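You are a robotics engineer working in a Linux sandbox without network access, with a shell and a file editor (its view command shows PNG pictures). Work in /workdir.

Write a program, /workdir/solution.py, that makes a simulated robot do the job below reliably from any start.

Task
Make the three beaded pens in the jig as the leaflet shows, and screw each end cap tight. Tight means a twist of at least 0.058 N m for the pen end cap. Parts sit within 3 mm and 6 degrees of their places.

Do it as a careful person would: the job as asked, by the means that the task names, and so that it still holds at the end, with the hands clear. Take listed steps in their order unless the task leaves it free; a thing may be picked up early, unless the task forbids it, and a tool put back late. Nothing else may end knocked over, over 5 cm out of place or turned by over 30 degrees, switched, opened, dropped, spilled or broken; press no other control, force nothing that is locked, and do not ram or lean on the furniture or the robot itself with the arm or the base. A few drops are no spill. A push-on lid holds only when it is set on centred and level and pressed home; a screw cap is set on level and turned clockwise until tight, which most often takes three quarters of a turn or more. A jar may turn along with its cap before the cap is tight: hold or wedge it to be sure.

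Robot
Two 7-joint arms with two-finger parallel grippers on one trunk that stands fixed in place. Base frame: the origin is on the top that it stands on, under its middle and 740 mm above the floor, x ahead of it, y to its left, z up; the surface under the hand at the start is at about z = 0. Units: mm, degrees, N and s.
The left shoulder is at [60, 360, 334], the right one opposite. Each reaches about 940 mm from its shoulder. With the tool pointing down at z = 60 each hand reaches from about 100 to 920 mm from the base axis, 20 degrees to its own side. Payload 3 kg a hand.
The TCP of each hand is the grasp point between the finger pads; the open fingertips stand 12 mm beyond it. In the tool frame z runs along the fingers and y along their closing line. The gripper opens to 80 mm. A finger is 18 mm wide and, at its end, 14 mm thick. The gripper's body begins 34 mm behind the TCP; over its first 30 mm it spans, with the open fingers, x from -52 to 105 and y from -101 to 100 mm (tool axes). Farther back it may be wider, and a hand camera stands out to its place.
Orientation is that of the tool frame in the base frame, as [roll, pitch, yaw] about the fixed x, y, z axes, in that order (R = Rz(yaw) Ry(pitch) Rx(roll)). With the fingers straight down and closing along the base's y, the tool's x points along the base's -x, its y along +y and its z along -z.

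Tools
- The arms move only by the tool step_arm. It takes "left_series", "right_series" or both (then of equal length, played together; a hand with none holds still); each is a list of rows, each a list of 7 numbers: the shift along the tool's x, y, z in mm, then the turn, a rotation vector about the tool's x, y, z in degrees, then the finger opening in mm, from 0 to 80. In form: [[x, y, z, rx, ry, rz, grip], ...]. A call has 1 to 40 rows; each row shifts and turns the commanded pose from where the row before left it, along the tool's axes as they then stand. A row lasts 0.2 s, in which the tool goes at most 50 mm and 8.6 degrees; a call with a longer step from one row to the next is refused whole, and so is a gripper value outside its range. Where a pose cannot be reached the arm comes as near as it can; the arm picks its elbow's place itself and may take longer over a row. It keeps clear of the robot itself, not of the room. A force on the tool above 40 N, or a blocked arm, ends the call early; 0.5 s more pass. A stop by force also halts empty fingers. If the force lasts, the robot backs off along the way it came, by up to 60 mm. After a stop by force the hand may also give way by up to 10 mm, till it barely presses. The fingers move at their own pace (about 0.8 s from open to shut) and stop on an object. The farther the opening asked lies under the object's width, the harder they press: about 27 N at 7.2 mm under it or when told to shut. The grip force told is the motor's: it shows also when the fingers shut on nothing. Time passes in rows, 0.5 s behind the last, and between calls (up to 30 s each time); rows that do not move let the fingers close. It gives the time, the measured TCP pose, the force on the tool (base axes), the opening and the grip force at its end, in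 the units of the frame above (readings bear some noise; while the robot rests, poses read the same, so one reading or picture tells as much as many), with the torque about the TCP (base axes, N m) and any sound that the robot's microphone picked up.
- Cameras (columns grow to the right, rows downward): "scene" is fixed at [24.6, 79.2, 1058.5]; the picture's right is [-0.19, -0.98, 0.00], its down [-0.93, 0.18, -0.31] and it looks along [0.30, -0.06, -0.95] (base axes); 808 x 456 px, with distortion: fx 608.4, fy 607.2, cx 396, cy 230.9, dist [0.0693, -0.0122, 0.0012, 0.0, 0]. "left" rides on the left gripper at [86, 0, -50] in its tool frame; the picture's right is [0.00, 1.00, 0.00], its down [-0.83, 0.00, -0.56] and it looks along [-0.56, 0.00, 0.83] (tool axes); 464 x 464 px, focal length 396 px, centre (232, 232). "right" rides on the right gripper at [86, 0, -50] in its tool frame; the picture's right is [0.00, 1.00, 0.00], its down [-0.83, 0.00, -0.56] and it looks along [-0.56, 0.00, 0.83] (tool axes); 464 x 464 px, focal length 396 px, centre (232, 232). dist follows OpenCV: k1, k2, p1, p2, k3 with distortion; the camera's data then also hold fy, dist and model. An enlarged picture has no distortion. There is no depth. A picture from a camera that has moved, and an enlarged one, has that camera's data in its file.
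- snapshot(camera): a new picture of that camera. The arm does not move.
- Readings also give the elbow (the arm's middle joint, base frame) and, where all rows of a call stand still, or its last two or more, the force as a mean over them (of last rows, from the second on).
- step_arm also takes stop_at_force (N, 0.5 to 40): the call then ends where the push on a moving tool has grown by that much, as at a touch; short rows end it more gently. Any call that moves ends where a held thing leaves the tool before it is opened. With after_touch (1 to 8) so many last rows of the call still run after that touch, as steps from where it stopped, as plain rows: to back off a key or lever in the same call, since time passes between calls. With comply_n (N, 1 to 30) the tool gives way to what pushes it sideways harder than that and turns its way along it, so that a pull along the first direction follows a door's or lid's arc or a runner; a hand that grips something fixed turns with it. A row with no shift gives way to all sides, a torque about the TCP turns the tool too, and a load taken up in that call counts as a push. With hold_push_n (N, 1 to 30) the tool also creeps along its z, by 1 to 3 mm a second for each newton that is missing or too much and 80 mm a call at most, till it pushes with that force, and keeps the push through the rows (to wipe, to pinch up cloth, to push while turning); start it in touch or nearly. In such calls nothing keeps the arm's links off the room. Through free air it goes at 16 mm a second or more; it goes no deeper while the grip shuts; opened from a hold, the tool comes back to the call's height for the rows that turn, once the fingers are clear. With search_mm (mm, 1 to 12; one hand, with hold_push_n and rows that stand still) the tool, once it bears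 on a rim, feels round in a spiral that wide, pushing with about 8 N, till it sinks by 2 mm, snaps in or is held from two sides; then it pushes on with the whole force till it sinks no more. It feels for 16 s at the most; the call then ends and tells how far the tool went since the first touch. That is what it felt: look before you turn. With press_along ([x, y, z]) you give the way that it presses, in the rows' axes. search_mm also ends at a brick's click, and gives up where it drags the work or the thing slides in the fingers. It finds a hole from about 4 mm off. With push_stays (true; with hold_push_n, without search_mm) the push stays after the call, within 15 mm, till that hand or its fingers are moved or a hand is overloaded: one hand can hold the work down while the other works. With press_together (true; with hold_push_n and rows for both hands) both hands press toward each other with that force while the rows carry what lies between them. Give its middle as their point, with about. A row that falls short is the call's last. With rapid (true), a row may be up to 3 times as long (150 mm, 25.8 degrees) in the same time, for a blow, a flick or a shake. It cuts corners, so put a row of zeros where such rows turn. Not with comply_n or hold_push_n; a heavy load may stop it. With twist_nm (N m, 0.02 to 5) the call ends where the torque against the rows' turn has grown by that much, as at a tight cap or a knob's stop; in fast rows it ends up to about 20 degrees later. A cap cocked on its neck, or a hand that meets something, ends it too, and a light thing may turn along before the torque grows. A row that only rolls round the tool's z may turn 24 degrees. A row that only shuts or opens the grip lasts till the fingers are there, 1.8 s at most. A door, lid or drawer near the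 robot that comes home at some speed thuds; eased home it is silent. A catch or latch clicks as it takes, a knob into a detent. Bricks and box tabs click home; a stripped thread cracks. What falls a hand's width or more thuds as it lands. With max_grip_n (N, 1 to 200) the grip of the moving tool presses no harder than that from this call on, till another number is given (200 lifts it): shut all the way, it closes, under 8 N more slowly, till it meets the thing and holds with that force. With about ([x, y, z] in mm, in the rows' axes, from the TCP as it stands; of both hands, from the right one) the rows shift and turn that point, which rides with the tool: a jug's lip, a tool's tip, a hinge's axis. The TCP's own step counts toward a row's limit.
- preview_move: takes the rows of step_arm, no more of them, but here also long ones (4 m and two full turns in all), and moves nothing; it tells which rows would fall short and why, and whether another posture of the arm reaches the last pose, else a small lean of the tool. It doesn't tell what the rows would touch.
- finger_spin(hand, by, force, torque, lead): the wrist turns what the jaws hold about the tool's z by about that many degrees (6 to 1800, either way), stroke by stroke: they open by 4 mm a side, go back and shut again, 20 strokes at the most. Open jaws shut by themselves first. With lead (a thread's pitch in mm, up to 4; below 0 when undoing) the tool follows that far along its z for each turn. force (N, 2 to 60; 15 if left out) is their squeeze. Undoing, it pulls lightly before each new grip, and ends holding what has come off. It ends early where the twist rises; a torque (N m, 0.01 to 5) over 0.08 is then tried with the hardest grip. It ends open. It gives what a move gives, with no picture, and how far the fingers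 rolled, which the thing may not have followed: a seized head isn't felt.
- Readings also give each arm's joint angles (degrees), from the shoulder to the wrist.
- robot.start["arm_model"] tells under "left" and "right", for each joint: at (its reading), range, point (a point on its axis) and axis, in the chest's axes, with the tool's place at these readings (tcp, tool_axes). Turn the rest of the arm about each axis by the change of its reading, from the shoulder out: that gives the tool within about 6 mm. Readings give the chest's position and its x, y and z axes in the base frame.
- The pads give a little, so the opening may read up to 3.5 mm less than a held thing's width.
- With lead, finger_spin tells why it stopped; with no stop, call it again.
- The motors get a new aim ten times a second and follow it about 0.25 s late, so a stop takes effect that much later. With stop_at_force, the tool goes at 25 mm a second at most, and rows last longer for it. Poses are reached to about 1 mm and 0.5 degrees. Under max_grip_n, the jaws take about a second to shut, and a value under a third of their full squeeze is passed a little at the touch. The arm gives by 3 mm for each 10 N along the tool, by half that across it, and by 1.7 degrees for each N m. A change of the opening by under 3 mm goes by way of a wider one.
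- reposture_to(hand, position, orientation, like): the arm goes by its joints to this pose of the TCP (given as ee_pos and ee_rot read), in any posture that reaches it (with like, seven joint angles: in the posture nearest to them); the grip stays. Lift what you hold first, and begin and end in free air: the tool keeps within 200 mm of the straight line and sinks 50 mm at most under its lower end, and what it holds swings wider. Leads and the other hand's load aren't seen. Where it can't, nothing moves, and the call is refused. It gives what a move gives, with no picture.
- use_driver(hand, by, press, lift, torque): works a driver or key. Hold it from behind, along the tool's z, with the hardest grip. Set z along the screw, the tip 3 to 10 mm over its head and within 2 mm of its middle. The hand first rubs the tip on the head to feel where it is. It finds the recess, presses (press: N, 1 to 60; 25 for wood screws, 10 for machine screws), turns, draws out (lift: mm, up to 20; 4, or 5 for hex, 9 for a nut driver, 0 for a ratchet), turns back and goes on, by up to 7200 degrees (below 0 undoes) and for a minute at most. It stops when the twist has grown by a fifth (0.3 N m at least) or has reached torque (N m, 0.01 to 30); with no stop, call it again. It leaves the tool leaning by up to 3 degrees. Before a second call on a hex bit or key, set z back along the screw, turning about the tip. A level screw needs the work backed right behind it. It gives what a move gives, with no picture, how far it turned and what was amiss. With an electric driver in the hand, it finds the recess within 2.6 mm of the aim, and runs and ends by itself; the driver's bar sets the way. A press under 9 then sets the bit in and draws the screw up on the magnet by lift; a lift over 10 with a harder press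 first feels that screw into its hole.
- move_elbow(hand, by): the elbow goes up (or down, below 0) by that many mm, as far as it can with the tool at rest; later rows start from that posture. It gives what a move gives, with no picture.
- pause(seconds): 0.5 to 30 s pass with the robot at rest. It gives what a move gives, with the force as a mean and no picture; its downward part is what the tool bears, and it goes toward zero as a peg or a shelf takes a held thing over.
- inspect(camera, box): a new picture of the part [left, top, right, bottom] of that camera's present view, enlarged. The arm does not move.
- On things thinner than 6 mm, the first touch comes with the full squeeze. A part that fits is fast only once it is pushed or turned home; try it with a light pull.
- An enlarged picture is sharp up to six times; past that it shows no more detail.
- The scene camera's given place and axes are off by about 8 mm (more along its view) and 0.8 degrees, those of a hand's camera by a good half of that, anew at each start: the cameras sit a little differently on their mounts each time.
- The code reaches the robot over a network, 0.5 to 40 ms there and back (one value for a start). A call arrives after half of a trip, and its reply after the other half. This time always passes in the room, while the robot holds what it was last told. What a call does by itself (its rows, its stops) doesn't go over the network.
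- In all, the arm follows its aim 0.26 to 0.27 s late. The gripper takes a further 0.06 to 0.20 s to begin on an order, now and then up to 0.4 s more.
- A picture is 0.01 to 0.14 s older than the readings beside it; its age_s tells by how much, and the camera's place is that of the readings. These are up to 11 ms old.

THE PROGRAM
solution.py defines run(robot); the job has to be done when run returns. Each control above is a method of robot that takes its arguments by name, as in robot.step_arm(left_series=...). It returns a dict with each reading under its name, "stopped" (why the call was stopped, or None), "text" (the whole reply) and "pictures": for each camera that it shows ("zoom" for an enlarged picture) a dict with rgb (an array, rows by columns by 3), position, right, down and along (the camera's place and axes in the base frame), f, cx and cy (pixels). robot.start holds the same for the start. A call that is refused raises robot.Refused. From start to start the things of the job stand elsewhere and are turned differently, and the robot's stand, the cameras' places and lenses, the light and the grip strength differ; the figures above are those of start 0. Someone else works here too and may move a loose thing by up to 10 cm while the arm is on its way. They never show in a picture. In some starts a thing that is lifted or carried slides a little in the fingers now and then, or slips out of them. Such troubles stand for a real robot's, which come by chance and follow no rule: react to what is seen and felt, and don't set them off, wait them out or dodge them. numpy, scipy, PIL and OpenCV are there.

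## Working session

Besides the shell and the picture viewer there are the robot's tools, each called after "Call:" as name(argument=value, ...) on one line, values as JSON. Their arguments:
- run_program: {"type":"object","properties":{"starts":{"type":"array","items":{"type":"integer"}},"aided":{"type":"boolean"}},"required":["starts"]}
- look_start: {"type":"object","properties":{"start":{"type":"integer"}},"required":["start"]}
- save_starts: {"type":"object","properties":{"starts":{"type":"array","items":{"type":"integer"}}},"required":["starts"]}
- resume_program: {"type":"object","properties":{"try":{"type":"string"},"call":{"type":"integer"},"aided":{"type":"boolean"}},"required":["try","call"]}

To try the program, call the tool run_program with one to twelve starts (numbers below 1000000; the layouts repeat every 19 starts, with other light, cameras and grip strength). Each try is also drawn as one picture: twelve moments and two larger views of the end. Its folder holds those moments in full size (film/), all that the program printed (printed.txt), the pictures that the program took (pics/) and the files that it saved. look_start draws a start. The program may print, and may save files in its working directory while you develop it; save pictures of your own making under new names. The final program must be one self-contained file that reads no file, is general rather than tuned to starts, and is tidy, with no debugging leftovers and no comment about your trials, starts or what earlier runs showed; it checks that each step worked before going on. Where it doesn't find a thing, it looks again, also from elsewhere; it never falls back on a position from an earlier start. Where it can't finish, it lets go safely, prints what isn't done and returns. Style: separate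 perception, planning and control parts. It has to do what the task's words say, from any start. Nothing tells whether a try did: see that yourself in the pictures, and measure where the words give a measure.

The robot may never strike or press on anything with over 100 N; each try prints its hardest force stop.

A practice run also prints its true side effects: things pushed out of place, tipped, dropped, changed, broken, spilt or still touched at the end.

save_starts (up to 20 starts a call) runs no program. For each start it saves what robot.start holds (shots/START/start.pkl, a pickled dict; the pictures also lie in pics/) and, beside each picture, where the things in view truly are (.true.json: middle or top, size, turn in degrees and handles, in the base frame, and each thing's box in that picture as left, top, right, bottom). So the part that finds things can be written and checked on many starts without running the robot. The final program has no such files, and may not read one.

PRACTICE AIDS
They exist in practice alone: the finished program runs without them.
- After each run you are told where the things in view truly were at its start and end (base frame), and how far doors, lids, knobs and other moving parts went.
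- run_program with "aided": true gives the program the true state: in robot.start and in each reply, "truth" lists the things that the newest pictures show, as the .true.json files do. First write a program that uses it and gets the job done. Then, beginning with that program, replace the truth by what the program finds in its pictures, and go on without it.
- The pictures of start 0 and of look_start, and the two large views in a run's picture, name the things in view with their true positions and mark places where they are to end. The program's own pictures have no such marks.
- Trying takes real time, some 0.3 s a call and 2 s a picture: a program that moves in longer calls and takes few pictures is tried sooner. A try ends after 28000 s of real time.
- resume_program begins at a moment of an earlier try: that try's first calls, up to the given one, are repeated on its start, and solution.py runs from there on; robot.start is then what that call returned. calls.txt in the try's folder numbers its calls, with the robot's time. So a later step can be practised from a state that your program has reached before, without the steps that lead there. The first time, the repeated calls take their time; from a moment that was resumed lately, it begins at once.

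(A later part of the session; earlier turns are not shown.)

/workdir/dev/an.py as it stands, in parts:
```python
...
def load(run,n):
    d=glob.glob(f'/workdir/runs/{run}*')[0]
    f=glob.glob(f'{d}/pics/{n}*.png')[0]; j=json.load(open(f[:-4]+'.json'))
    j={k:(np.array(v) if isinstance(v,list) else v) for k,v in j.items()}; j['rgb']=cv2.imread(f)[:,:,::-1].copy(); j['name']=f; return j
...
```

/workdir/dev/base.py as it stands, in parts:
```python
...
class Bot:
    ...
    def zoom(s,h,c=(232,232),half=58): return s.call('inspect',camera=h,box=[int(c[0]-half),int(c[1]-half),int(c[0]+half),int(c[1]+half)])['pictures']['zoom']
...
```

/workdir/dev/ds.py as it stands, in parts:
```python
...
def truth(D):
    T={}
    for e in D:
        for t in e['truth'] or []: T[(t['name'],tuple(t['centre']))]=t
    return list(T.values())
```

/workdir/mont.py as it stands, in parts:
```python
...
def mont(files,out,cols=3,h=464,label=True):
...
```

```bash
cd /workdir && cat dev/ds.py dev/lib.py dev/cal.py dev/fit1.py dev/kin.py dev/s1.py mont.py
```

```text
import pickle,glob,cv2,json,numpy as np,os
np.set_printoptions(precision=2, suppress=True, linewidth=200)
def dataset(d):
    log=pickle.load(open(d+'/log.pkl','rb'))
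    fs=[f for f in sorted(glob.glob(d+'/pics/*.png')) if not os.path.basename(f).startswith('000')]
    assert len(fs)==len(log),(len(fs),len(log))
    out=[]
    for f,(cam,tag,q,truth) in zip(fs,log):
        out.append(dict(cam=cam,tag=tag,q=q,truth=truth,file=f))
    return out
def pic(e): return {**e['q'],'rgb':cv2.imread(e['file'])[:,:,::-1].copy()}
STARTS=[0,2,4,8,9,10,11,13,14,16,17,18]
def ds(n): return dataset(f'/workdir/runs/014_start{n}')
def truth(D):
    T={}
    for e in D:
        for t in e['truth'] or []: T[(t['name'],tuple(t['centre']))]=t
    return list(T.values())
import sys,time,glob; sys.path.insert(0,'/workdir')
from dev.ds import *
from mont import mont
exec(''.join(open(f).read() for f in sorted(glob.glob('/workdir/src/[abc]*.py'))))
CAL=pickle.load(open('/workdir/tmp/cal.pkl','rb'))
def cams_of(n):
    c={'left':Camera(),'right':Camera()}
    for h in c: c[h].error,c[h].arm_offset=CAL[n][0][h]
    return c
def plane_view(v,c,ex,ey,half=14,s=20,grid=True):
    a=np.arange(-half,half,1/s); X,Y=np.meshgrid(a,-a)
    uv=v.project(np.array(c)+X[...,None]*np.array(ex)+Y[...,None]*np.array(ey)).astype(np.float32)
    im=cv2.remap(v.rgb,uv[...,0],uv[...,1],cv2.INTER_CUBIC)[:,:,::-1].copy()
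    if grid:
        for t in range(-half+1,half):
            k=int((t+half)*s); L=14 if t%5==0 else 6
            cv2.line(im,(k,0),(k,L),(0,255,255)); cv2.line(im,(0,k),(L,k),(0,255,255))
            for u in range(-half+1,half):
                if t%2==0 and u%2==0: cv2.circle(im,(k,int((u+half)*s)),1,(0,0,255) if t and u else (255,0,0),-1)
    return im
def part_views(n,word):
    D=ds(n); c=cams_of(n); out={}
    for e in D:
        if e['tag'][0]=='part' and word in e['tag'][2]: out.setdefault((e['tag'][2],tuple(e['tag'][3])),[]).append(View(pic(e),c[e['cam']],80))
    return out
import sys,time; sys.path.insert(0,'/workdir')
from dev.ds import *
exec(open('src/a_head.py').read()+open('src/b1_camera.py').read())
out={}
for n in STARTS:
    D=ds(n); cams={'left':Camera(),'right':Camera()}
    V=[View(pic(e),cams[e['cam']],80) for e in D if e['tag'][0]=='view']
    t=time.time(); P=calibrate(list(cams.values()),V)
    tb=P[(abs(P[:,2])<4)]
    print(n,'%.1fs'%(time.time()-t),len(P),cams['left'].error,cams['right'].error,cams['left'].arm_offset*2,'table',len(tb),np.median(tb[:,2]).round(2))
    out[n]=({h:(c.error,c.arm_offset) for h,c in cams.items()},P)
pickle.dump(out,open('tmp/cal.pkl','wb'))
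exec(open('/workdir/dev/lib.py').read())
SH={'round':(round_bead_shape(),directions(15,90)),'wooden':(wooden_bead_shape(),directions(18,90)),'lantern':(lantern_shape(),spun(directions(18,90),(0,15,30))),
    'cap':(cap_shape(),directions(18,180)),'daisy':(daisy_shape(),daisy_turns())}
def draw(shape,patch,f,size=260):
    s=size/(34/patch.mm_per_px); c=patch.project(f.p)
    M=np.array([[s,0,size/2-s*c[0]],[0,s,size/2-s*c[1]]]); im=cv2.warpAffine(patch.rgb[:,:,::-1].copy(),M,(size,size),flags=cv2.INTER_CUBIC)
    at,px,nr,w=patch.edges_of(shape,f.p,f.R)
    if len(at):
        o,wo=patch.nearest_edges(px,nr,0.22)
        for q,x in zip((px-c)*s+size/2,wo): cv2.circle(im,(int(q[0]*16),int(q[1]*16)),14,(0,int(255*x),int(255*(1-x))) ,-1,cv2.LINE_AA,4)
    return im
if __name__=='__main__':
    word=sys.argv[1]; rng=np.random.default_rng(0); ims=[]; res=[]
    for n in STARTS:
        T={(t['name'],tuple(t['centre'])):t for t in truth(ds(n))}
        for k,V in part_views(n,word).items():
            t=T[k]; c=np.array(k[1]); V=V[:3]
            if len(V)<2 or (word=='round' and not t['tilt']%180 and rng.random()<0.75): continue
            shape,turns=SH[word]; p0=c+rng.uniform(-3,3,3); t0=time.time()
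            P=[Patch(v,p0,22) for v in V]
            H=search(shape,P,p0,turns,shift_grid(5,0.7,np.arange(-4,4.1,1.3)),5); t1=time.time()
            f=max((refine(shape,P,*h) for h in H),key=lambda f:f.evidence)
            tilt=angle_between(f.R[:,2],UP); tt=t['tilt']
            if word!='cap': tilt,tt=min(tilt,180-tilt),min(tt,180-tt)
            print(n,k[0][-12:],len(V),'err',f.p-c,'tilt %.0f/%d'%(tilt,tt),'yaw %.1f'%wrap(bearing(f.R[:,0])-t['yaw'],180 if word=='daisy' else 45) if word in('daisy','lantern') else '','sup %.2f ev %.0f'%(f.support,f.evidence),'%.1f+%.1fs'%(t1-t0,time.time()-t1))
            ims+=[draw(shape,p,f) for p in P[:2]]; res.append((n,k,f.p,f.R))
    mont(ims[:36],'tmp/a.png',6,260); pickle.dump(res,open(f'tmp/fit_{word}.pkl','wb'))
class Kin:
    def __init__(s, m, chest):
        s.at=np.radians(m['at']); s.lim=np.radians(m['range']); s.pt=np.array(m['point'])+chest; s.ax=np.array(m['axis']); s.ax/=np.linalg.norm(s.ax,axis=1)[:,None]
        s.tcp=np.array(m['tcp'])+chest; s.R0=np.array(m['tool_axes']).T
        s.K=[np.array([[0,-a[2],a[1]],[a[2],0,-a[0]],[-a[1],a[0],0]]) for a in s.ax]
    def fk(s,q):
        R=np.eye(3);t=np.zeros(3);P=[];A=[]
        for i in range(7):
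            P.append(R@s.pt[i]+t);A.append(R@s.ax[i])
            d=q[i]-s.at[i];Ri=np.eye(3)+np.sin(d)*s.K[i]+(1-np.cos(d))*s.K[i]@s.K[i]
            t=t+R@(s.pt[i]-Ri@s.pt[i]);R=R@Ri
        return R@s.tcp+t,R@s.R0,np.array(P),np.array(A)
    def ik(s,p,R,q,it=60):
        q=np.array(q,float)
        for _ in range(it):
            pp,RR,P,A=s.fk(q)
            e=np.r_[p-pp,200*Rot.from_matrix(R@RR.T).as_rotvec()]
            if np.linalg.norm(e)<0.2: return q,0.
            J=np.vstack([np.cross(A,pp-P).T,200*A.T])
            dq=J.T@np.linalg.solve(J@J.T+100*np.eye(6),e)
            hit=((q<=s.lim[:,0]+1e-6)&(dq<0))|((q>=s.lim[:,1]-1e-6)&(dq>0))
            if hit.any():
                J[:,hit]=0; dq=J.T@np.linalg.solve(J@J.T+100*np.eye(6),e)
            dq*=min(1,0.3/np.abs(dq).max())
            q=np.clip(q+dq,s.lim[:,0],s.lim[:,1])
        return q,np.linalg.norm(e)
import pickle,time
def run(robot):
    rd=dict(robot.start); arms={h:Arm(robot,h,rd) for h in('left','right')}; log=[]; T={}
    def park(a): return Pose(np.array([250,600*a.side,450.]),50*a.side,0)
    for a in arms.values():
        a.move(a.aim.at_height(400)); 
    for a in arms.values(): a.move(park(a))
    def keep(r,cam,tag):
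        q=r['pictures']['zoom' if 'zoom' in r['pictures'] else cam]
        log.append((cam,tag,{k:v for k,v in q.items() if k!='rgb'},r.get('truth'))); return q
    a=arms['left']; keep(a.call('snapshot',camera='scene'),'scene','scene')
    views=[((260,500,0),55,34,400),((450,420,0),-10,34,400),((230,250,0),-20,34,400),((430,170,0),30,34,400),
           ((480,60,40),-70,0,400),((250,30,0),-70,34,400),((480,0,40),0,-15,380),((480,40,40),45,5,400)]
    for h,a in arms.items():
        for k,(t,yaw,tilt,d) in enumerate(views):
            P=Pose.looking_at(np.array(t)*[1,a.side,1],yaw*a.side,tilt,d)
            ok=a.move(P)
            if not ok or np.linalg.norm(a.p-P.p)>1.5: print(h,k,ok,(a.p-P.p).round(1),a.read('joint angles'))
            r=a.call('snapshot',camera=h); q=keep(r,h,('view',k))
            for i,b in enumerate([(0,0,232,232),(232,0,464,232),(0,232,232,464),(232,232,464,464)]):
                if tilt==34: keep(a.call('inspect',camera=h,box=list(b)),h,('tile',k,i))
            for t in r['truth']:
                if any(w in t['name'] for w in('board','leaflet','jig','pen barrel')): continue
                v=np.array(t['centre'])-q['position']; z=v@q['along']; u=232+q['f']*(v@q['right'])/z; w=232+q['f']*(v@q['down'])/z
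                if 20<u<444 and 20<w<444 and not (w>335 and abs(u-232)>130) and (tilt==34 or z<430):
                    u,w=int(np.clip(u,39,425)),int(np.clip(w,39,425))
                    keep(a.call('inspect',camera=h,box=[u-39,w-39,u+39,w+39]),h,('part',k,t['name'],t['centre']))
        a.move(park(a))
    a,b=arms['left'],arms['right']
    b.move(Pose(np.array([380,-200,400.]),0,0),opening=20)
    a.move(Pose.looking_at([380,-200,450],-90,-56,450))
    keep(a.call('inspect',camera='left',box=[132,132,332,332]),'left',('hand',b.p,b.R))
    b.move(Pose(np.array([380,-200,400.]),-90,0),opening=20)
    keep(a.call('inspect',camera='left',box=[112,112,352,352]),'left',('hand',b.p,b.R))
    pickle.dump(log,open('log.pkl','wb')); print(len(log),rd['left_joint angles']); print(' '*2500)
import sys,cv2,glob,numpy as np,os
def mont(files,out,cols=3,h=464,label=True):
    ims=[]
    for f in files:
        im=cv2.imread(f) if isinstance(f,str) else f
        s=h/im.shape[0]; im=cv2.resize(im,(int(im.shape[1]*s),h),interpolation=cv2.INTER_AREA if s<1 else cv2.INTER_CUBIC)
        if isinstance(f,str) and label: cv2.putText(im,os.path.basename(f)[:-4],(3,14),0,0.5,(0,255,255),1)
        ims.append(im)
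    rows=[np.hstack(ims[i:i+cols]) for i in range(0,len(ims),cols)]
    W=max(r.shape[1] for r in rows)
    cv2.imwrite(out,np.vstack([np.pad(r,((0,0),(0,W-r.shape[1]),(0,0))) for r in rows]))
if __name__=='__main__':
    d=sys.argv[1]
    if not os.path.isdir(d): d=sorted(glob.glob('/workdir/runs/*'))[-1] if d=='last' else glob.glob(f'/workdir/runs/{d}*')[0]
    cols=int(sys.argv[2]); h=int(sys.argv[3]); fs=[]
    for p in sys.argv[4:]: fs+=sorted(glob.glob(f'{d}/pics/{p}*.png')) or sorted(glob.glob(f'{d}/{p}*.png'))
    mont(fs,'/workdir/tmp/a.png',cols,h)
```

View /workdir/start0/pics/000_scene.png

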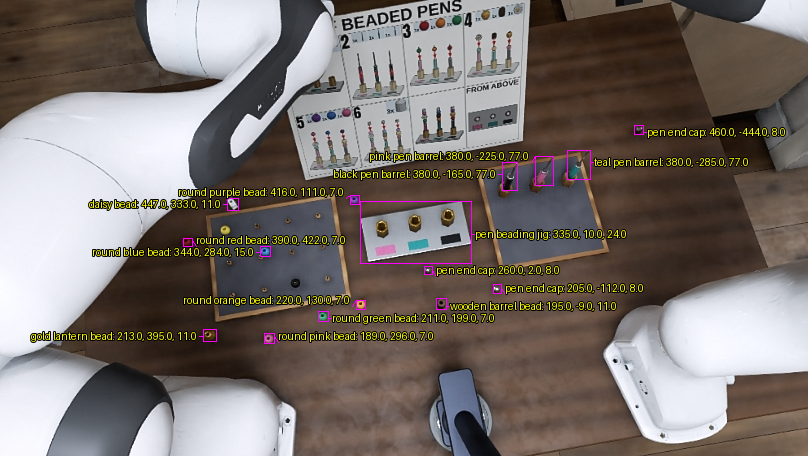

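```bash
cd /workdir && python3 -c "
from dev.ds import *
from mont import mont
D=ds(10)
mont([e['file'] for e in D if e['tag'][0]=='view'],'tmp/a.png',4,400)
for t in truth(D): print(t)
"; ls shots/0 shots/0/pics; cat dev/e10.py
```

```text
{'name': 'pen beading jig', 'centre': [239.0, -139.0, 24.0], 'size': [190.0, 85.0, 48.0], 'yaw': 139.0, 'tilt': 0, 'foot_top_z': [0.0, 48.0]}
{'name': 'pink pen barrel', 'centre': [330.0, -375.0, 77.0], 'size': [12.0, 13.0, 138.0], 'yaw': -90.0, 'tilt': 0, 'foot_top_z': [8.0, 146.0]}
{'name': 'round green bead', 'centre': [381.0, -13.0, 8.0], 'size': [17.0, 17.0, 15.0], 'yaw': -168.0, 'tilt': 44, 'foot_top_z': [-5.0, 21.0]}
{'name': 'daisy bead', 'centre': [260.0, 135.0, 19.0], 'size': [22.0, 10.0, 22.0], 'yaw': 96.0, 'tilt': 0, 'foot_top_z': [8.0, 30.0]}
{'name': 'round pink bead', 'centre': [308.0, 166.0, 15.0], 'size': [17.0, 17.0, 15.0], 'yaw': 6.0, 'tilt': 0, 'foot_top_z': [8.0, 23.0]}
{'name': 'teal pen barrel', 'centre': [330.0, -435.0, 77.0], 'size': [12.0, 13.0, 138.0], 'yaw': -90.0, 'tilt': 0, 'foot_top_z': [8.0, 146.0]}
{'name': 'round orange bead', 'centre': [225.0, 289.0, 7.0], 'size': [17.0, 17.0, 15.0], 'yaw': -123.0, 'tilt': 0, 'foot_top_z': [0.0, 15.0]}
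{'name': 'wooden barrel bead', 'centre': [312.0, 199.0, 19.0], 'size': [18.0, 18.0, 22.0], 'yaw': -103.0, 'tilt': 0, 'foot_top_z': [8.0, 30.0]}
{'name': 'round blue bead', 'centre': [150.0, 256.0, 7.0], 'size': [17.0, 17.0, 15.0], 'yaw': -115.0, 'tilt': 0, 'foot_top_z': [0.0, 15.0]}
{'name': 'black pen barrel', 'centre': [330.0, -315.0, 77.0], 'size': [12.0, 13.0, 138.0], 'yaw': -90.0, 'tilt': 0, 'foot_top_z': [8.0, 146.0]}
{'name': 'round red bead', 'centre': [364.0, 151.0, 15.0], 'size': [17.0, 17.0, 15.0], 'yaw': 112.0, 'tilt': 0, 'foot_top_z': [8.0, 23.0]}
{'name': 'gold lantern bead', 'centre': [150.0, 61.0, 10.0], 'size': [21.0, 21.0, 22.0], 'yaw': -75.0, 'tilt': 54, 'foot_top_z': [-7.0, 28.0]}
{'name': 'round purple bead', 'centre': [375.0, -187.0, 7.0], 'size': [17.0, 17.0, 15.0], 'yaw': 84.0, 'tilt': 0, 'foot_top_z': [0.0, 15.0]}
{'name': 'pen end cap', 'centre': [371.0, -54.0, 8.0], 'size': [13.0, 13.0, 15.0], 'yaw': 68.0, 'tilt': 0, 'foot_top_z': [0.0, 15.0]}
{'name': 'pen end cap', 'centre': [240.0, -375.0, 16.0], 'size': [13.0, 13.0, 15.0], 'yaw': -90.0, 'tilt': 0, 'foot_top_z': [8.0, 23.0]}
{'name': 'pen end cap', 'centre': [379.0, -496.0, 7.0], 'size': [13.0, 13.0, 15.0], 'yaw': 58.0, 'tilt': 161, 'foot_top_z': [-2.0, 17.0]}
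shots/0:
pics
start.pkl

shots/0/pics:
000_left.json
000_left.png
000_left.true.json
000_right.json
000_right.png
000_right.true.json
000_scene.json
000_scene.png
000_scene.true.json
def run(robot):
    b=Bot2(robot); h='right'
    def mom(n=6):
        m=[b.call('pause',seconds=0.5)[h+'_moment'][2] for i in range(n)]
        return '%.3f+-%.3f'%(np.mean(m),np.std(m))
    P=min([t['centre'] for t in robot.start['truth'] if 'cap' in t['name']],key=lambda c:np.hypot(c[0]-260,c[1]))[:2]
    b.up()
    b.mv('left',[300,620,330],ori(45))
    b.mv(h,[380,-225,200],ori(),g=14)
    b.fine(h,[380,-225,155]); b.rel(h,[0,0,-29],mm=10)
    b.rel(h,[0,0,0],g=0,rest=2)
    b.mv(h,[380,-225,190],mm=20)
    b.mv(h,[343,-100,200],ori(0),rest=0)
    b.fine(h,[343,70,172])
    b.rel(h,[0,0,-46],mm=3,stop_at_force=4)
    b.mv(h,b.pose(h)[0],g=14,rest=2)
    b.rel(h,[0,0,70])
    b.mv(h,[*P,200],ori(0),g=24)
    b.mv(h,[*P,40])
    b.fine(h,[*P,14])
    b.rel(h,[0,0,0],g=0,rest=2,max_grip_n=15); off=b.pose(h)[0]-[*P,0]
    b.mv(h,[*P,200])
    b.mv(h,[343,70,175],ori(0)); b.zoom(h,(232,350),80)
    print('fine',b.fine(h,[343+off[0],70,166]))
    r=b.rel(h,[0,0,-10],mm=1,stop_at_force=3)
    print('cap bottom',b.pose(h)[0][2]-off[2])
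    if b.pose(h)[0][2]-off[2]>147:
        r=b.call('step_arm',right_series=[[0,0,0,0,0,0,0]]*2,hold_push_n=5,search_mm=2); short(r)
    b.zoom(h,(232,350),80)
    r=b.call('snapshot',camera=h); print(tr(r,'pink pen','cap'))
    var=int(robot.start['pictures']['left']['rgb'].sum())%3
    tq=[0.05,0.07,0.08][var]
    def st(r):
        c=[t for t in r['truth'] if 'cap' in t['name'] and t['centre'][2]>50][0]; p=[t for t in r['truth'] if 'pink pen' in t['name']][0]
        return int(p['yaw']),int((c['yaw']-p['yaw'])%360)
    for k in range(3):
        r=b.call('finger_spin',hand=h,by=1440,force=20,torque=tq,lead=0.7); print('SPIN',tq,r['stopped'],r['fingers rolled'],r['strokes'],r['time'])
        r2=b.call('snapshot',camera=h); print('ST',st(r2))
        if r['stopped']: break
    b.call('step_arm',right_series=[[0,0,0,0,0,0,0]],max_grip_n=200)
    log=[]
    for k in range(24):
        r=b.call('step_arm',right_series=[[0,0,0,0,0,1.2,0]]); log.append((*st(r),r[h+'_moment'][2]))
        if len(log)>5 and np.mean([x[2] for x in log[-6:]])>0.066: break
    print('CW',r[h+'_gripper_force'],log)
    b.call('step_arm',right_series=[[0,0,0,0,0,0,22]]); r=b.call('pause',seconds=1); print('ST',st(r))
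    b.call('step_arm',right_series=[[0,0,0,0,0,0,0]]); log=[]
    for k in range(50):
        r=b.call('step_arm',right_series=[[0,0,0,0,0,-1.5,0]]); log.append((*st(r),r[h+'_moment'][2]))
    print('CCW',log)
    print(' '*2500)
```

View /workdir/tmp/a.png

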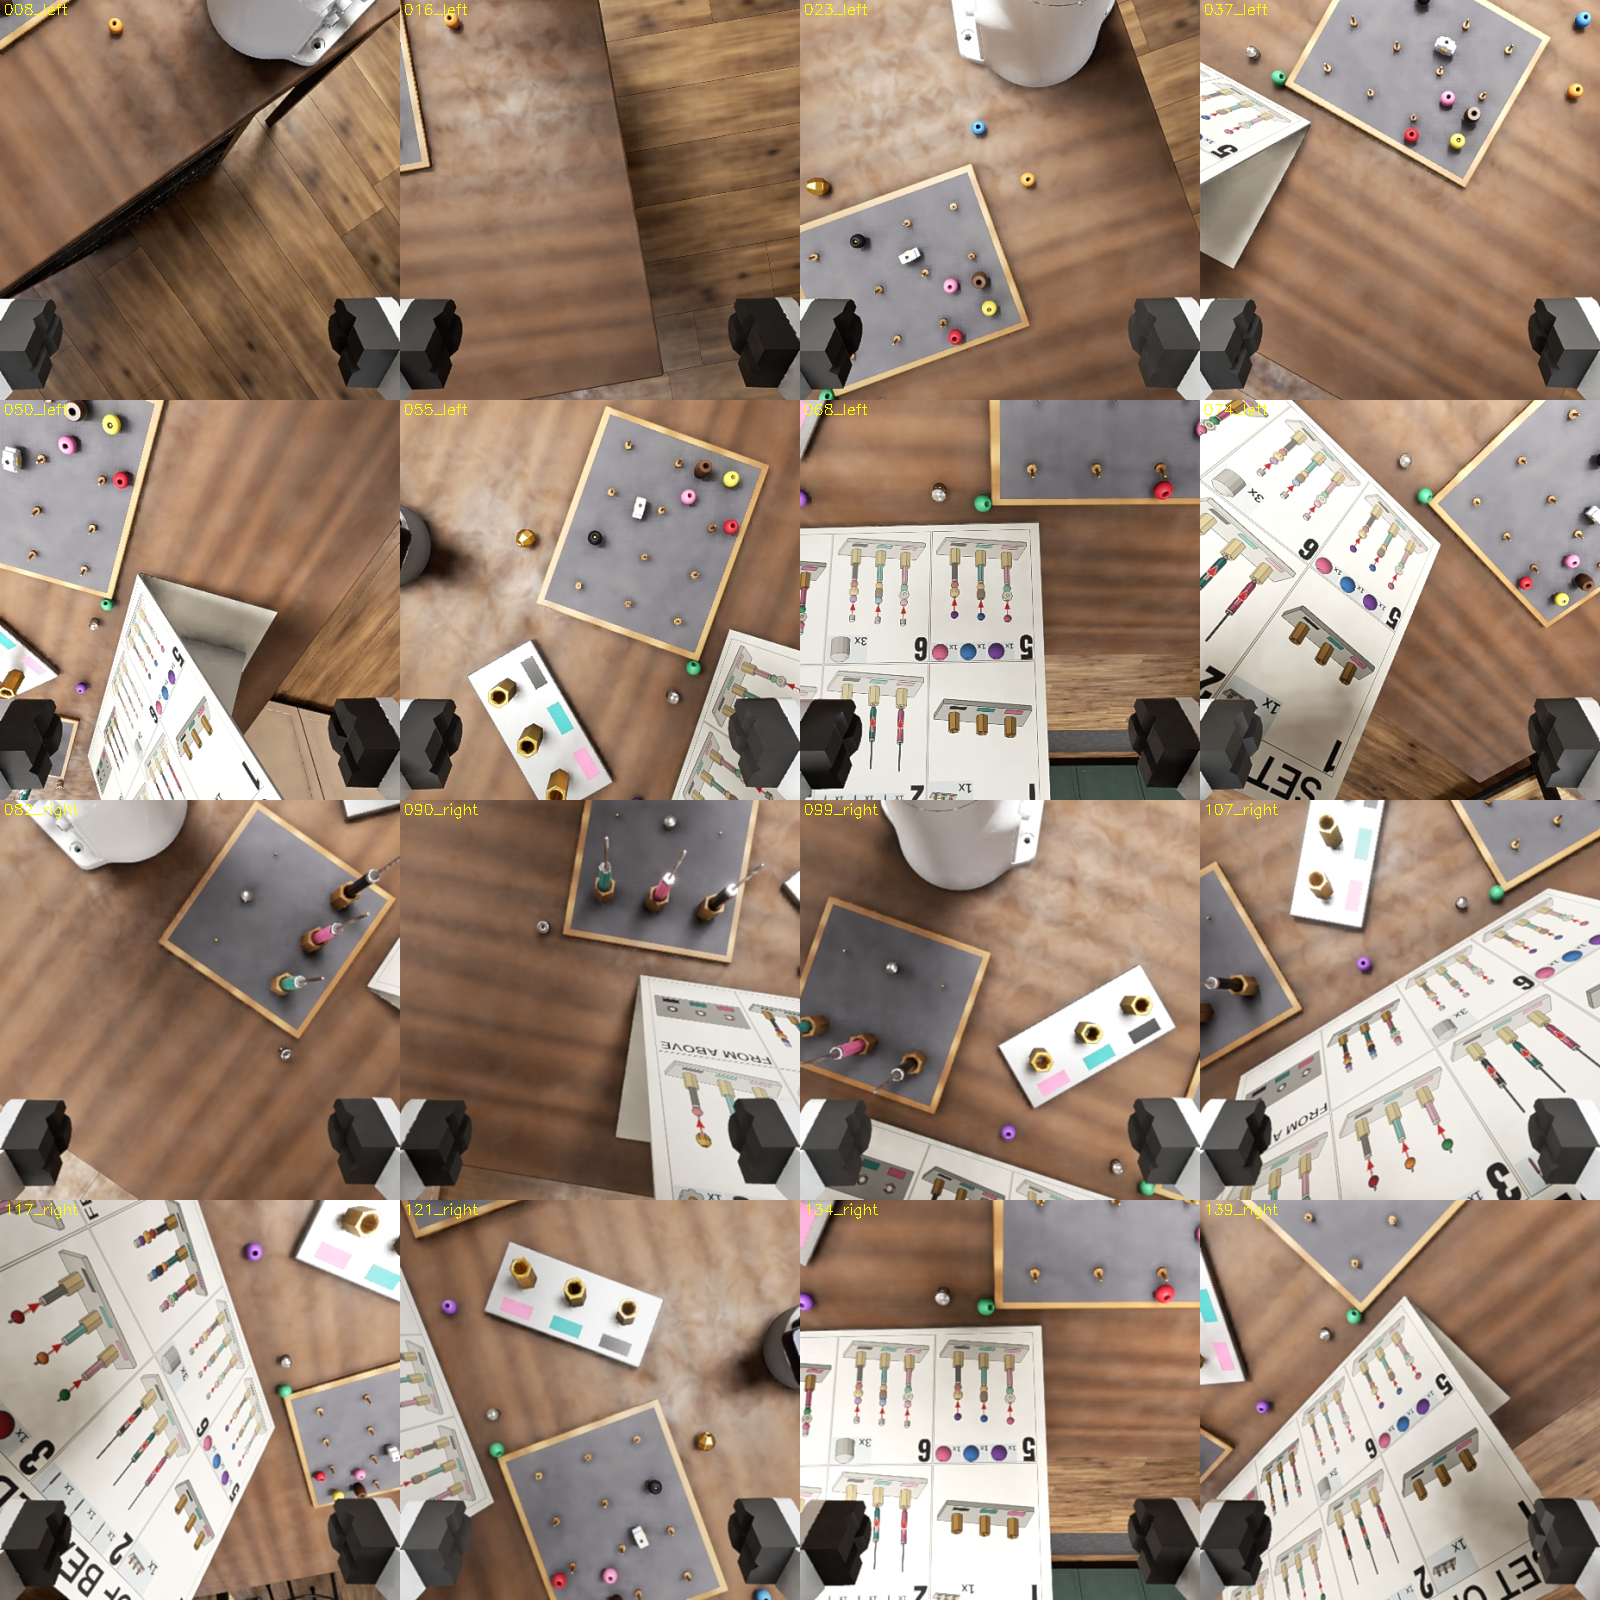

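```bash
cd /workdir && python3 - <<'E'
import json,glob,numpy as np
for n in range(19):
    T={}
    for f in glob.glob(f'shots/{n}/pics/*.true.json'):
        j=json.load(open(f))
        L=j if isinstance(j,list) else j.get('things',j)
        for t in L: T[(t['name'],tuple(t['centre']))]=t
    s=''
    for (name,c),t in sorted(T.items()):
        w=name.replace('round ','').replace(' bead','').replace('pen ','').replace('beading ','').replace('end ','').replace(' barrel','B').replace('gold ','')
        s+=f"{w}({c[0]:.0f},{c[1]:.0f}" + (f",y{t['yaw']:.0f}" if 'jig' in name else '') + (f",t{t['tilt']}" if t['tilt'] else '') + ') '
    print(n,len(T),s)
E
```

```text
0 16 blackB(380,-165) daisy(447,333) lantern(213,395) pening jig(335,10,y-90) cap(205,-112) cap(260,2) cap(460,-444) pinkB(380,-225) blue(344,284) green(211,199) orange(220,130) pink(189,296) purple(416,111) red(390,422) tealB(380,-285) woodenB(195,-9) 
1 16 blackB(380,-115) daisy(342,268) lantern(391,382) pening jig(322,52,y-94) cap(242,-81) cap(302,-326) cap(371,-272) pinkB(380,-175) blue(258,431) green(233,278) orange(219,175) pink(419,71) purple(307,176) red(354,454) tealB(380,-235) woodenB(414,4) 
2 16 blackB(380,-215) daisy(198,188,t180) lantern(180,242) pening jig(239,-44,y103) cap(304,-253) cap(396,-81) cap(534,-363) pinkB(380,-275) blue(424,-6) green(292,343) orange(196,289,t180) pink(339,-41) purple(373,251) red(239,377) tealB(380,-335) woodenB(209,134) 
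3 16 blackB(330,-215) daisy(334,246) lantern(145,142) pening jig(327,-45,y-86) cap(103,-226) cap(229,-156) cap(271,-428) pinkB(330,-275) blue(301,174) green(425,302) orange(255,20) pink(408,247) purple(133,-5) red(376,152) tealB(330,-335) woodenB(212,-122) 
4 16 blackB(380,-115) daisy(204,165) lantern(339,345) pening jig(279,71,y93) cap(181,-43) cap(276,-114) pinkB(380,-175) blue(304,497) green(392,273) orange(483,337,t45) pink(361,482) purple(216,273,t99) red(261,382,t81) yellow(393,415) tealB(380,-235) woodenB(203,71) 
5 16 blackB(380,-165) daisy(238,286) lantern(312,185) pening jig(335,10,y-90) cap(255,10) cap(353,-365) cap(491,-317) pinkB(380,-225) blue(413,91) green(248,-27) orange(206,38) pink(182,-54) purple(195,116) red(266,194) tealB(380,-285) woodenB(214,209) 
6 16 blackB(380,-215) daisy(224,118) lantern(306,369) pening jig(335,-40,y-90) cap(202,-314) cap(332,-238) cap(456,-402) pinkB(380,-275) blue(403,11) green(477,289) orange(401,226) pink(407,-74) purple(237,-8) red(223,310) tealB(380,-335) woodenB(303,238) 
7 16 blackB(330,-265) daisy(310,343) lantern(325,97) pening jig(285,-90,y-90) cap(128,-168) cap(193,-294) cap(502,-370) pinkB(330,-325) blue(204,316) green(151,196) orange(372,-31) pink(200,-150) purple(426,180) red(164,91) tealB(330,-385) woodenB(148,-26) 
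8 16 blackB(380,-215) daisy(247,69,t180) lantern(329,395) pening jig(281,-36,y98) cap(191,-281) cap(324,-351) cap(362,-120) pinkB(380,-275) blue(398,382,t81) green(296,101) orange(220,170) pink(378,-61) purple(191,-31) red(199,46) tealB(380,-335) woodenB(219,329) 
9 16 blackB(380,-215) daisy(318,168,t90) lantern(329,368,t90) pening jig(224,-1,y152) cap(184,-233) cap(325,-305) cap(337,-117) pinkB(380,-275) blue(482,237,t135) green(474,299) orange(259,148) pink(401,86) purple(425,153) red(358,-12) tealB(380,-335) woodenB(218,135) 
10 16 beaded leaflet(507,-165) blackB(330,-315) daisy(260,135) barrel board(285,-375) pening jig(239,-139,y139) cap(240,-375) cap(371,-54) cap(379,-496,t161) pinkB(330,-375) green(381,-13,t44) pink(308,166) purple(375,-187) red(364,151) yellow(345,199) tealB(330,-435) woodenB(312,199) 
11 16 blackB(380,-215) daisy(219,300,t90) lantern(181,202) pening jig(335,-40,y-90) cap(243,-35) cap(311,-302) cap(507,-470) pinkB(380,-275) blue(218,151) green(237,82) orange(193,240) pink(279,368) purple(361,103) red(203,24) tealB(380,-335) woodenB(421,146) 
12 16 blackB(380,-165) daisy(451,319) lantern(390,109) pening jig(241,42,y1) cap(145,-183) cap(247,-217) cap(364,-42) pinkB(380,-225) blue(306,376) green(332,134) orange(367,245) pink(249,204) purple(261,402) red(383,67) tealB(380,-285) woodenB(261,287) 
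13 16 blackB(380,-265) daisy(253,-17) lantern(382,305) pening jig(335,-90,y-90) cap(126,-254) cap(176,-164) cap(323,-397) pinkB(380,-325) blue(401,100) green(315,326) orange(201,307) pink(453,233,t81) purple(330,195) red(205,87) tealB(380,-385) woodenB(376,196) 
14 16 bead peg board(335,215) beaded leaflet(573,-53) blackB(380,-215) daisy(296,354,t62) lantern(382,356) pening jig(307,-77,y-174) cap(308,-412) cap(318,-316) pinkB(380,-275) green(491,202) orange(311,263) pink(210,35) red(337,30,t99) yellow(395,299) tealB(380,-335) woodenB(251,30) 
15 16 blackB(380,-115) daisy(346,225) lantern(415,105) pening jig(335,60,y-90) cap(157,-256) cap(176,-50) cap(211,-237) pinkB(380,-175) blue(207,469) green(282,320) orange(244,343) pink(334,182) purple(252,90) red(377,471) tealB(380,-235) woodenB(446,427) 
16 16 beaded leaflet(557,-143) blackB(380,-315) daisy(206,210) lantern(458,175) pening jig(335,-140,y-90) cap(201,-298,t90) cap(278,-467) pinkB(380,-375) blue(241,174) green(184,-110) orange(199,50) pink(383,19) purple(362,196) red(224,-170) tealB(380,-435) woodenB(220,6) 
17 16 blackB(380,-265) daisy(260,303) lantern(300,220) pening jig(335,-90,y-90) cap(192,-374) cap(293,-545) cap(330,-244) pinkB(380,-325) blue(252,-68) green(192,-35) orange(462,200,t118) pink(413,5,t81) purple(225,143) red(231,-11) tealB(380,-385) woodenB(368,320) 
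18 16 blackB(380,-115) daisy(425,113) lantern(187,44) pening jig(335,60,y-90) cap(150,-124) cap(173,-224) cap(314,-79) pinkB(380,-175) blue(411,298) green(260,394) orange(406,449,t62) pink(258,31) purple(359,276) red(452,393) tealB(380,-235) woodenB(330,239) 
```

```bash
cd /workdir && for r in 005_start0 006_start0 007_start0 008_start0 012_start0; do echo $r $(ls runs/$r/pics/*.png | xargs -n1 basename | tr '\n' ' '); done; cat dev/e2.py dev/e4.py | head -70; python3 mont.py 005 6 260 0
```

```text
005_start0 000_left.png 000_right.png 000_scene.png 037_scene.png 038_right.png 040_right.png 041_scene.png 044_right.png 045_zoom.png 047_right.png
006_start0 000_left.png 000_right.png 000_scene.png 013_right.png 015_right.png 018_right.png 020_right.png 021_zoom.png 024_right.png 025_zoom.png 026_zoom.png 031_right.png 032_zoom.png 039_left.png 041_left.png 047_left.png 048_zoom.png 050_left.png 051_zoom.png 054_left.png 055_zoom.png 060_left.png 061_zoom.png 063_left.png 064_zoom.png
007_start0 000_left.png 000_right.png 000_scene.png 022_right.png 025_right.png 027_right.png 029_right.png 032_right.png 034_right.png 036_right.png 038_right.png 041_right.png 043_right.png 047_left.png 049_left.png 051_left.png 053_left.png 056_left.png 058_left.png 060_left.png 062_left.png 065_left.png 067_left.png
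008_start0 000_left.png 000_right.png 000_scene.png 011_right.png 014_right.png 018_right.png 019_left.png 022_right.png 023_left.png 026_right.png 031_right.png 035_right.png 036_zoom.png 038_right.png 039_zoom.png 040_left.png 041_zoom.png 043_right.png 044_left.png 048_right.png 052_right.png 056_right.png 057_zoom.png 059_right.png 060_zoom.png 061_left.png 062_zoom.png 065_right.png 066_left.png 069_right.png
012_start0 000_left.png 000_right.png 000_scene.png 042_zoom.png 053_zoom.png 054_right.png 057_right.png
def run(robot):
    b=Bot(robot)
    print(robot.start['arm_model'])
    def both(pl,Rl,pr,Rr):
        for h,p,R in (('left',pl,Rl),('right',pr,Rr)):
            if p is not None: b.go(h,p,R)
    pl=b.pose('left')[0]; pr=b.pose('right')[0]
    both([pl[0],pl[1],380],ori(),[pr[0],pr[1],380],ori())
    both([400,380,380],ori(),[400,-380,380],ori())
    def prev(h,p,R):
        p0,R0=b.pose(h)
        row=[*(R0.T@(np.array(p)-p0)),*Rot.from_matrix(R0.T@R).as_rotvec(degrees=True),80]
        r=b.call('preview_move',**{h+'_series':[[float(v) for v in row]]})
        print('prev',h,p,'%.1f'%b.dt,{k:v for k,v in r.items() if k not in('truth',)})
    for p in ([350,-360,14],[320,-360,14],[280,-360,14],[240,-360,14],[200,-360,14],[103,-226,14],[133,-5,14],[213,395,14],[207,469,14],[189,296,14]):
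        prev('right',p,ori())
    for p in ([103,-226,14],[126,-254,14],[192,-374,14],[191,-281,14]):
        for yaw in (0,-90,-45,90): prev('left',p,ori(yaw))
    for t in (20,40,60):
        prev('right',[200,-360,14],ori(0,t))
    r=b.call('reposture_to',hand='left',position=[300,620,330],orientation=[180,0,180+45]); print(r['text'])
    r=b.call('reposture_to',hand='right',position=[330,-60,250],orientation=[180,0,180+45]); print(r['text'])
    b.call('snapshot',camera='scene')
    b.call('snapshot',camera='right')
    b.go('right',[300,-60,110],ori(45))
    b.call('snapshot',camera='right')
    b.call('snapshot',camera='scene')
    b.go('right',[300,-60,110],ori(45),g=17)
    b.go('right',[300,-60,110],ori(45),g=17)
    b.call('snapshot',camera='right')
    b.call('inspect',camera='right',box=[132,300,332,464])
    b.go('right',[300,-60,110],ori(45),g=0)
    b.call('snapshot',camera='right')
def run(robot):
    b=Bot2(robot)
    b.up()
    h='right'
    b.mv(h,[400,-100,300],ori(),quiet=False)
    for d in ([.3,0,0],[.3,0,0],[.3,0,0],[-.3,0,0],[0,.5,0],[0,.5,0],[0,0,-.5],[0,0,-.5],[3,0,0],[-3,0,0],[30,0,0],[-30,0,0]):
        p0=b.pose(h)[0]; b.rel(h,d); print(d,b.pose(h)[0]-p0,b.pose(h)[0]-b.cmd[h][0])
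    T=np.array([480,-20,40])
    for yaw,tilt,dist in ((0,0,330),(0,0,250),(35,0,250),(70,0,250),(35,-15,300),(0,-15,300),(-30,0,280),(-30,20,330),(10,20,330),(50,20,330)):
        b.look(h,T,ori(yaw,tilt),dist+30); b.snap(h)
    b.mv(h,[400,-380,380],ori())
    h='left'
    for yaw,tilt,dist in ((0,0,330),(0,0,250),(-35,0,250),(-70,0,250),(-35,-15,300),(0,-15,300),(30,0,280),(30,20,330),(-10,20,330),(-50,20,330)):
        b.look(h,T,ori(yaw,tilt),dist+30); b.snap(h)
```

View /workdir/tmp/a.png

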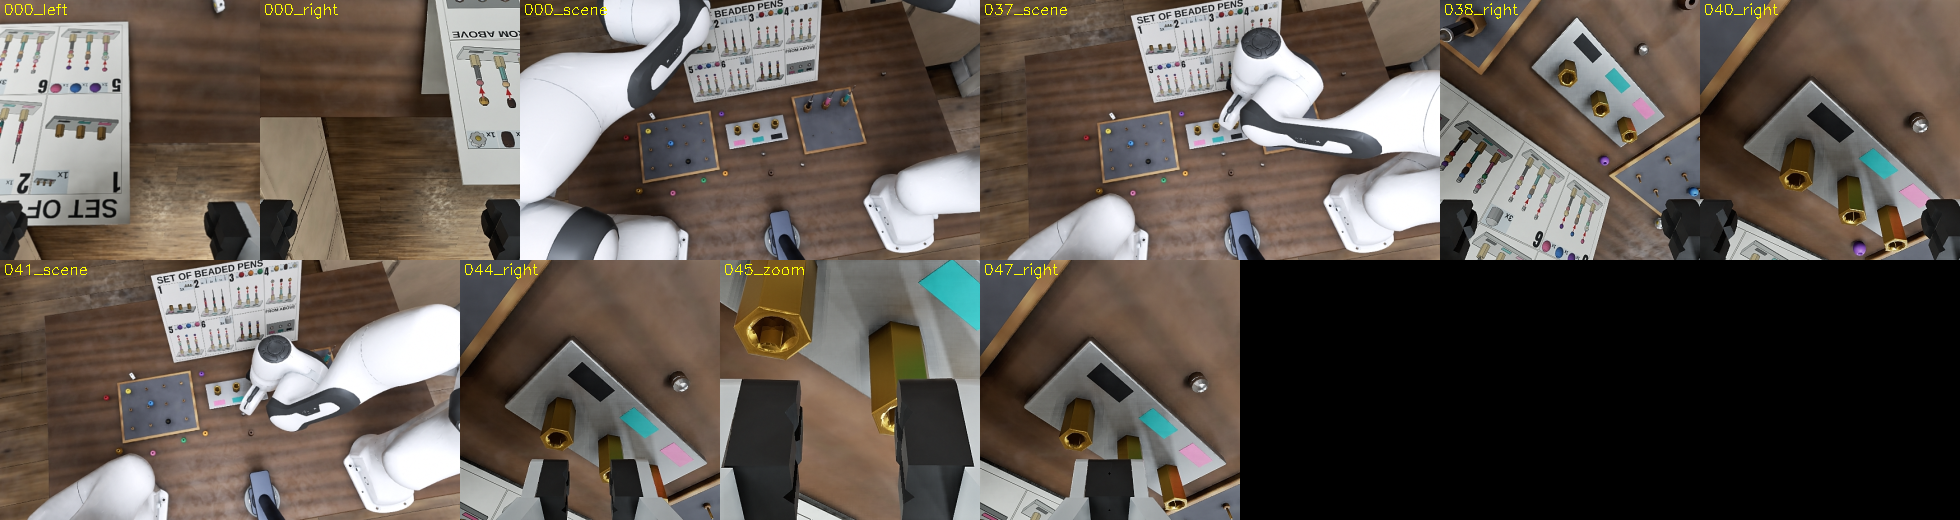

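```bash
cd /workdir && python3 -c "
from mont import mont
import glob
f=['runs/008_start0/pics/'+x+'.png' for x in '011_right 014_right 035_right 036_zoom 039_zoom 041_zoom 057_zoom 060_zoom 062_zoom'.split()]+['runs/012_start0/pics/042_zoom.png','runs/012_start0/pics/053_zoom.png','runs/012_start5/pics/'+sorted(x.split('/')[-1] for x in glob.glob('runs/012_start5/pics/*zoom.png'))[0]]
mont(f,'tmp/a.png',4,440)"
```

```text
(no output)
```

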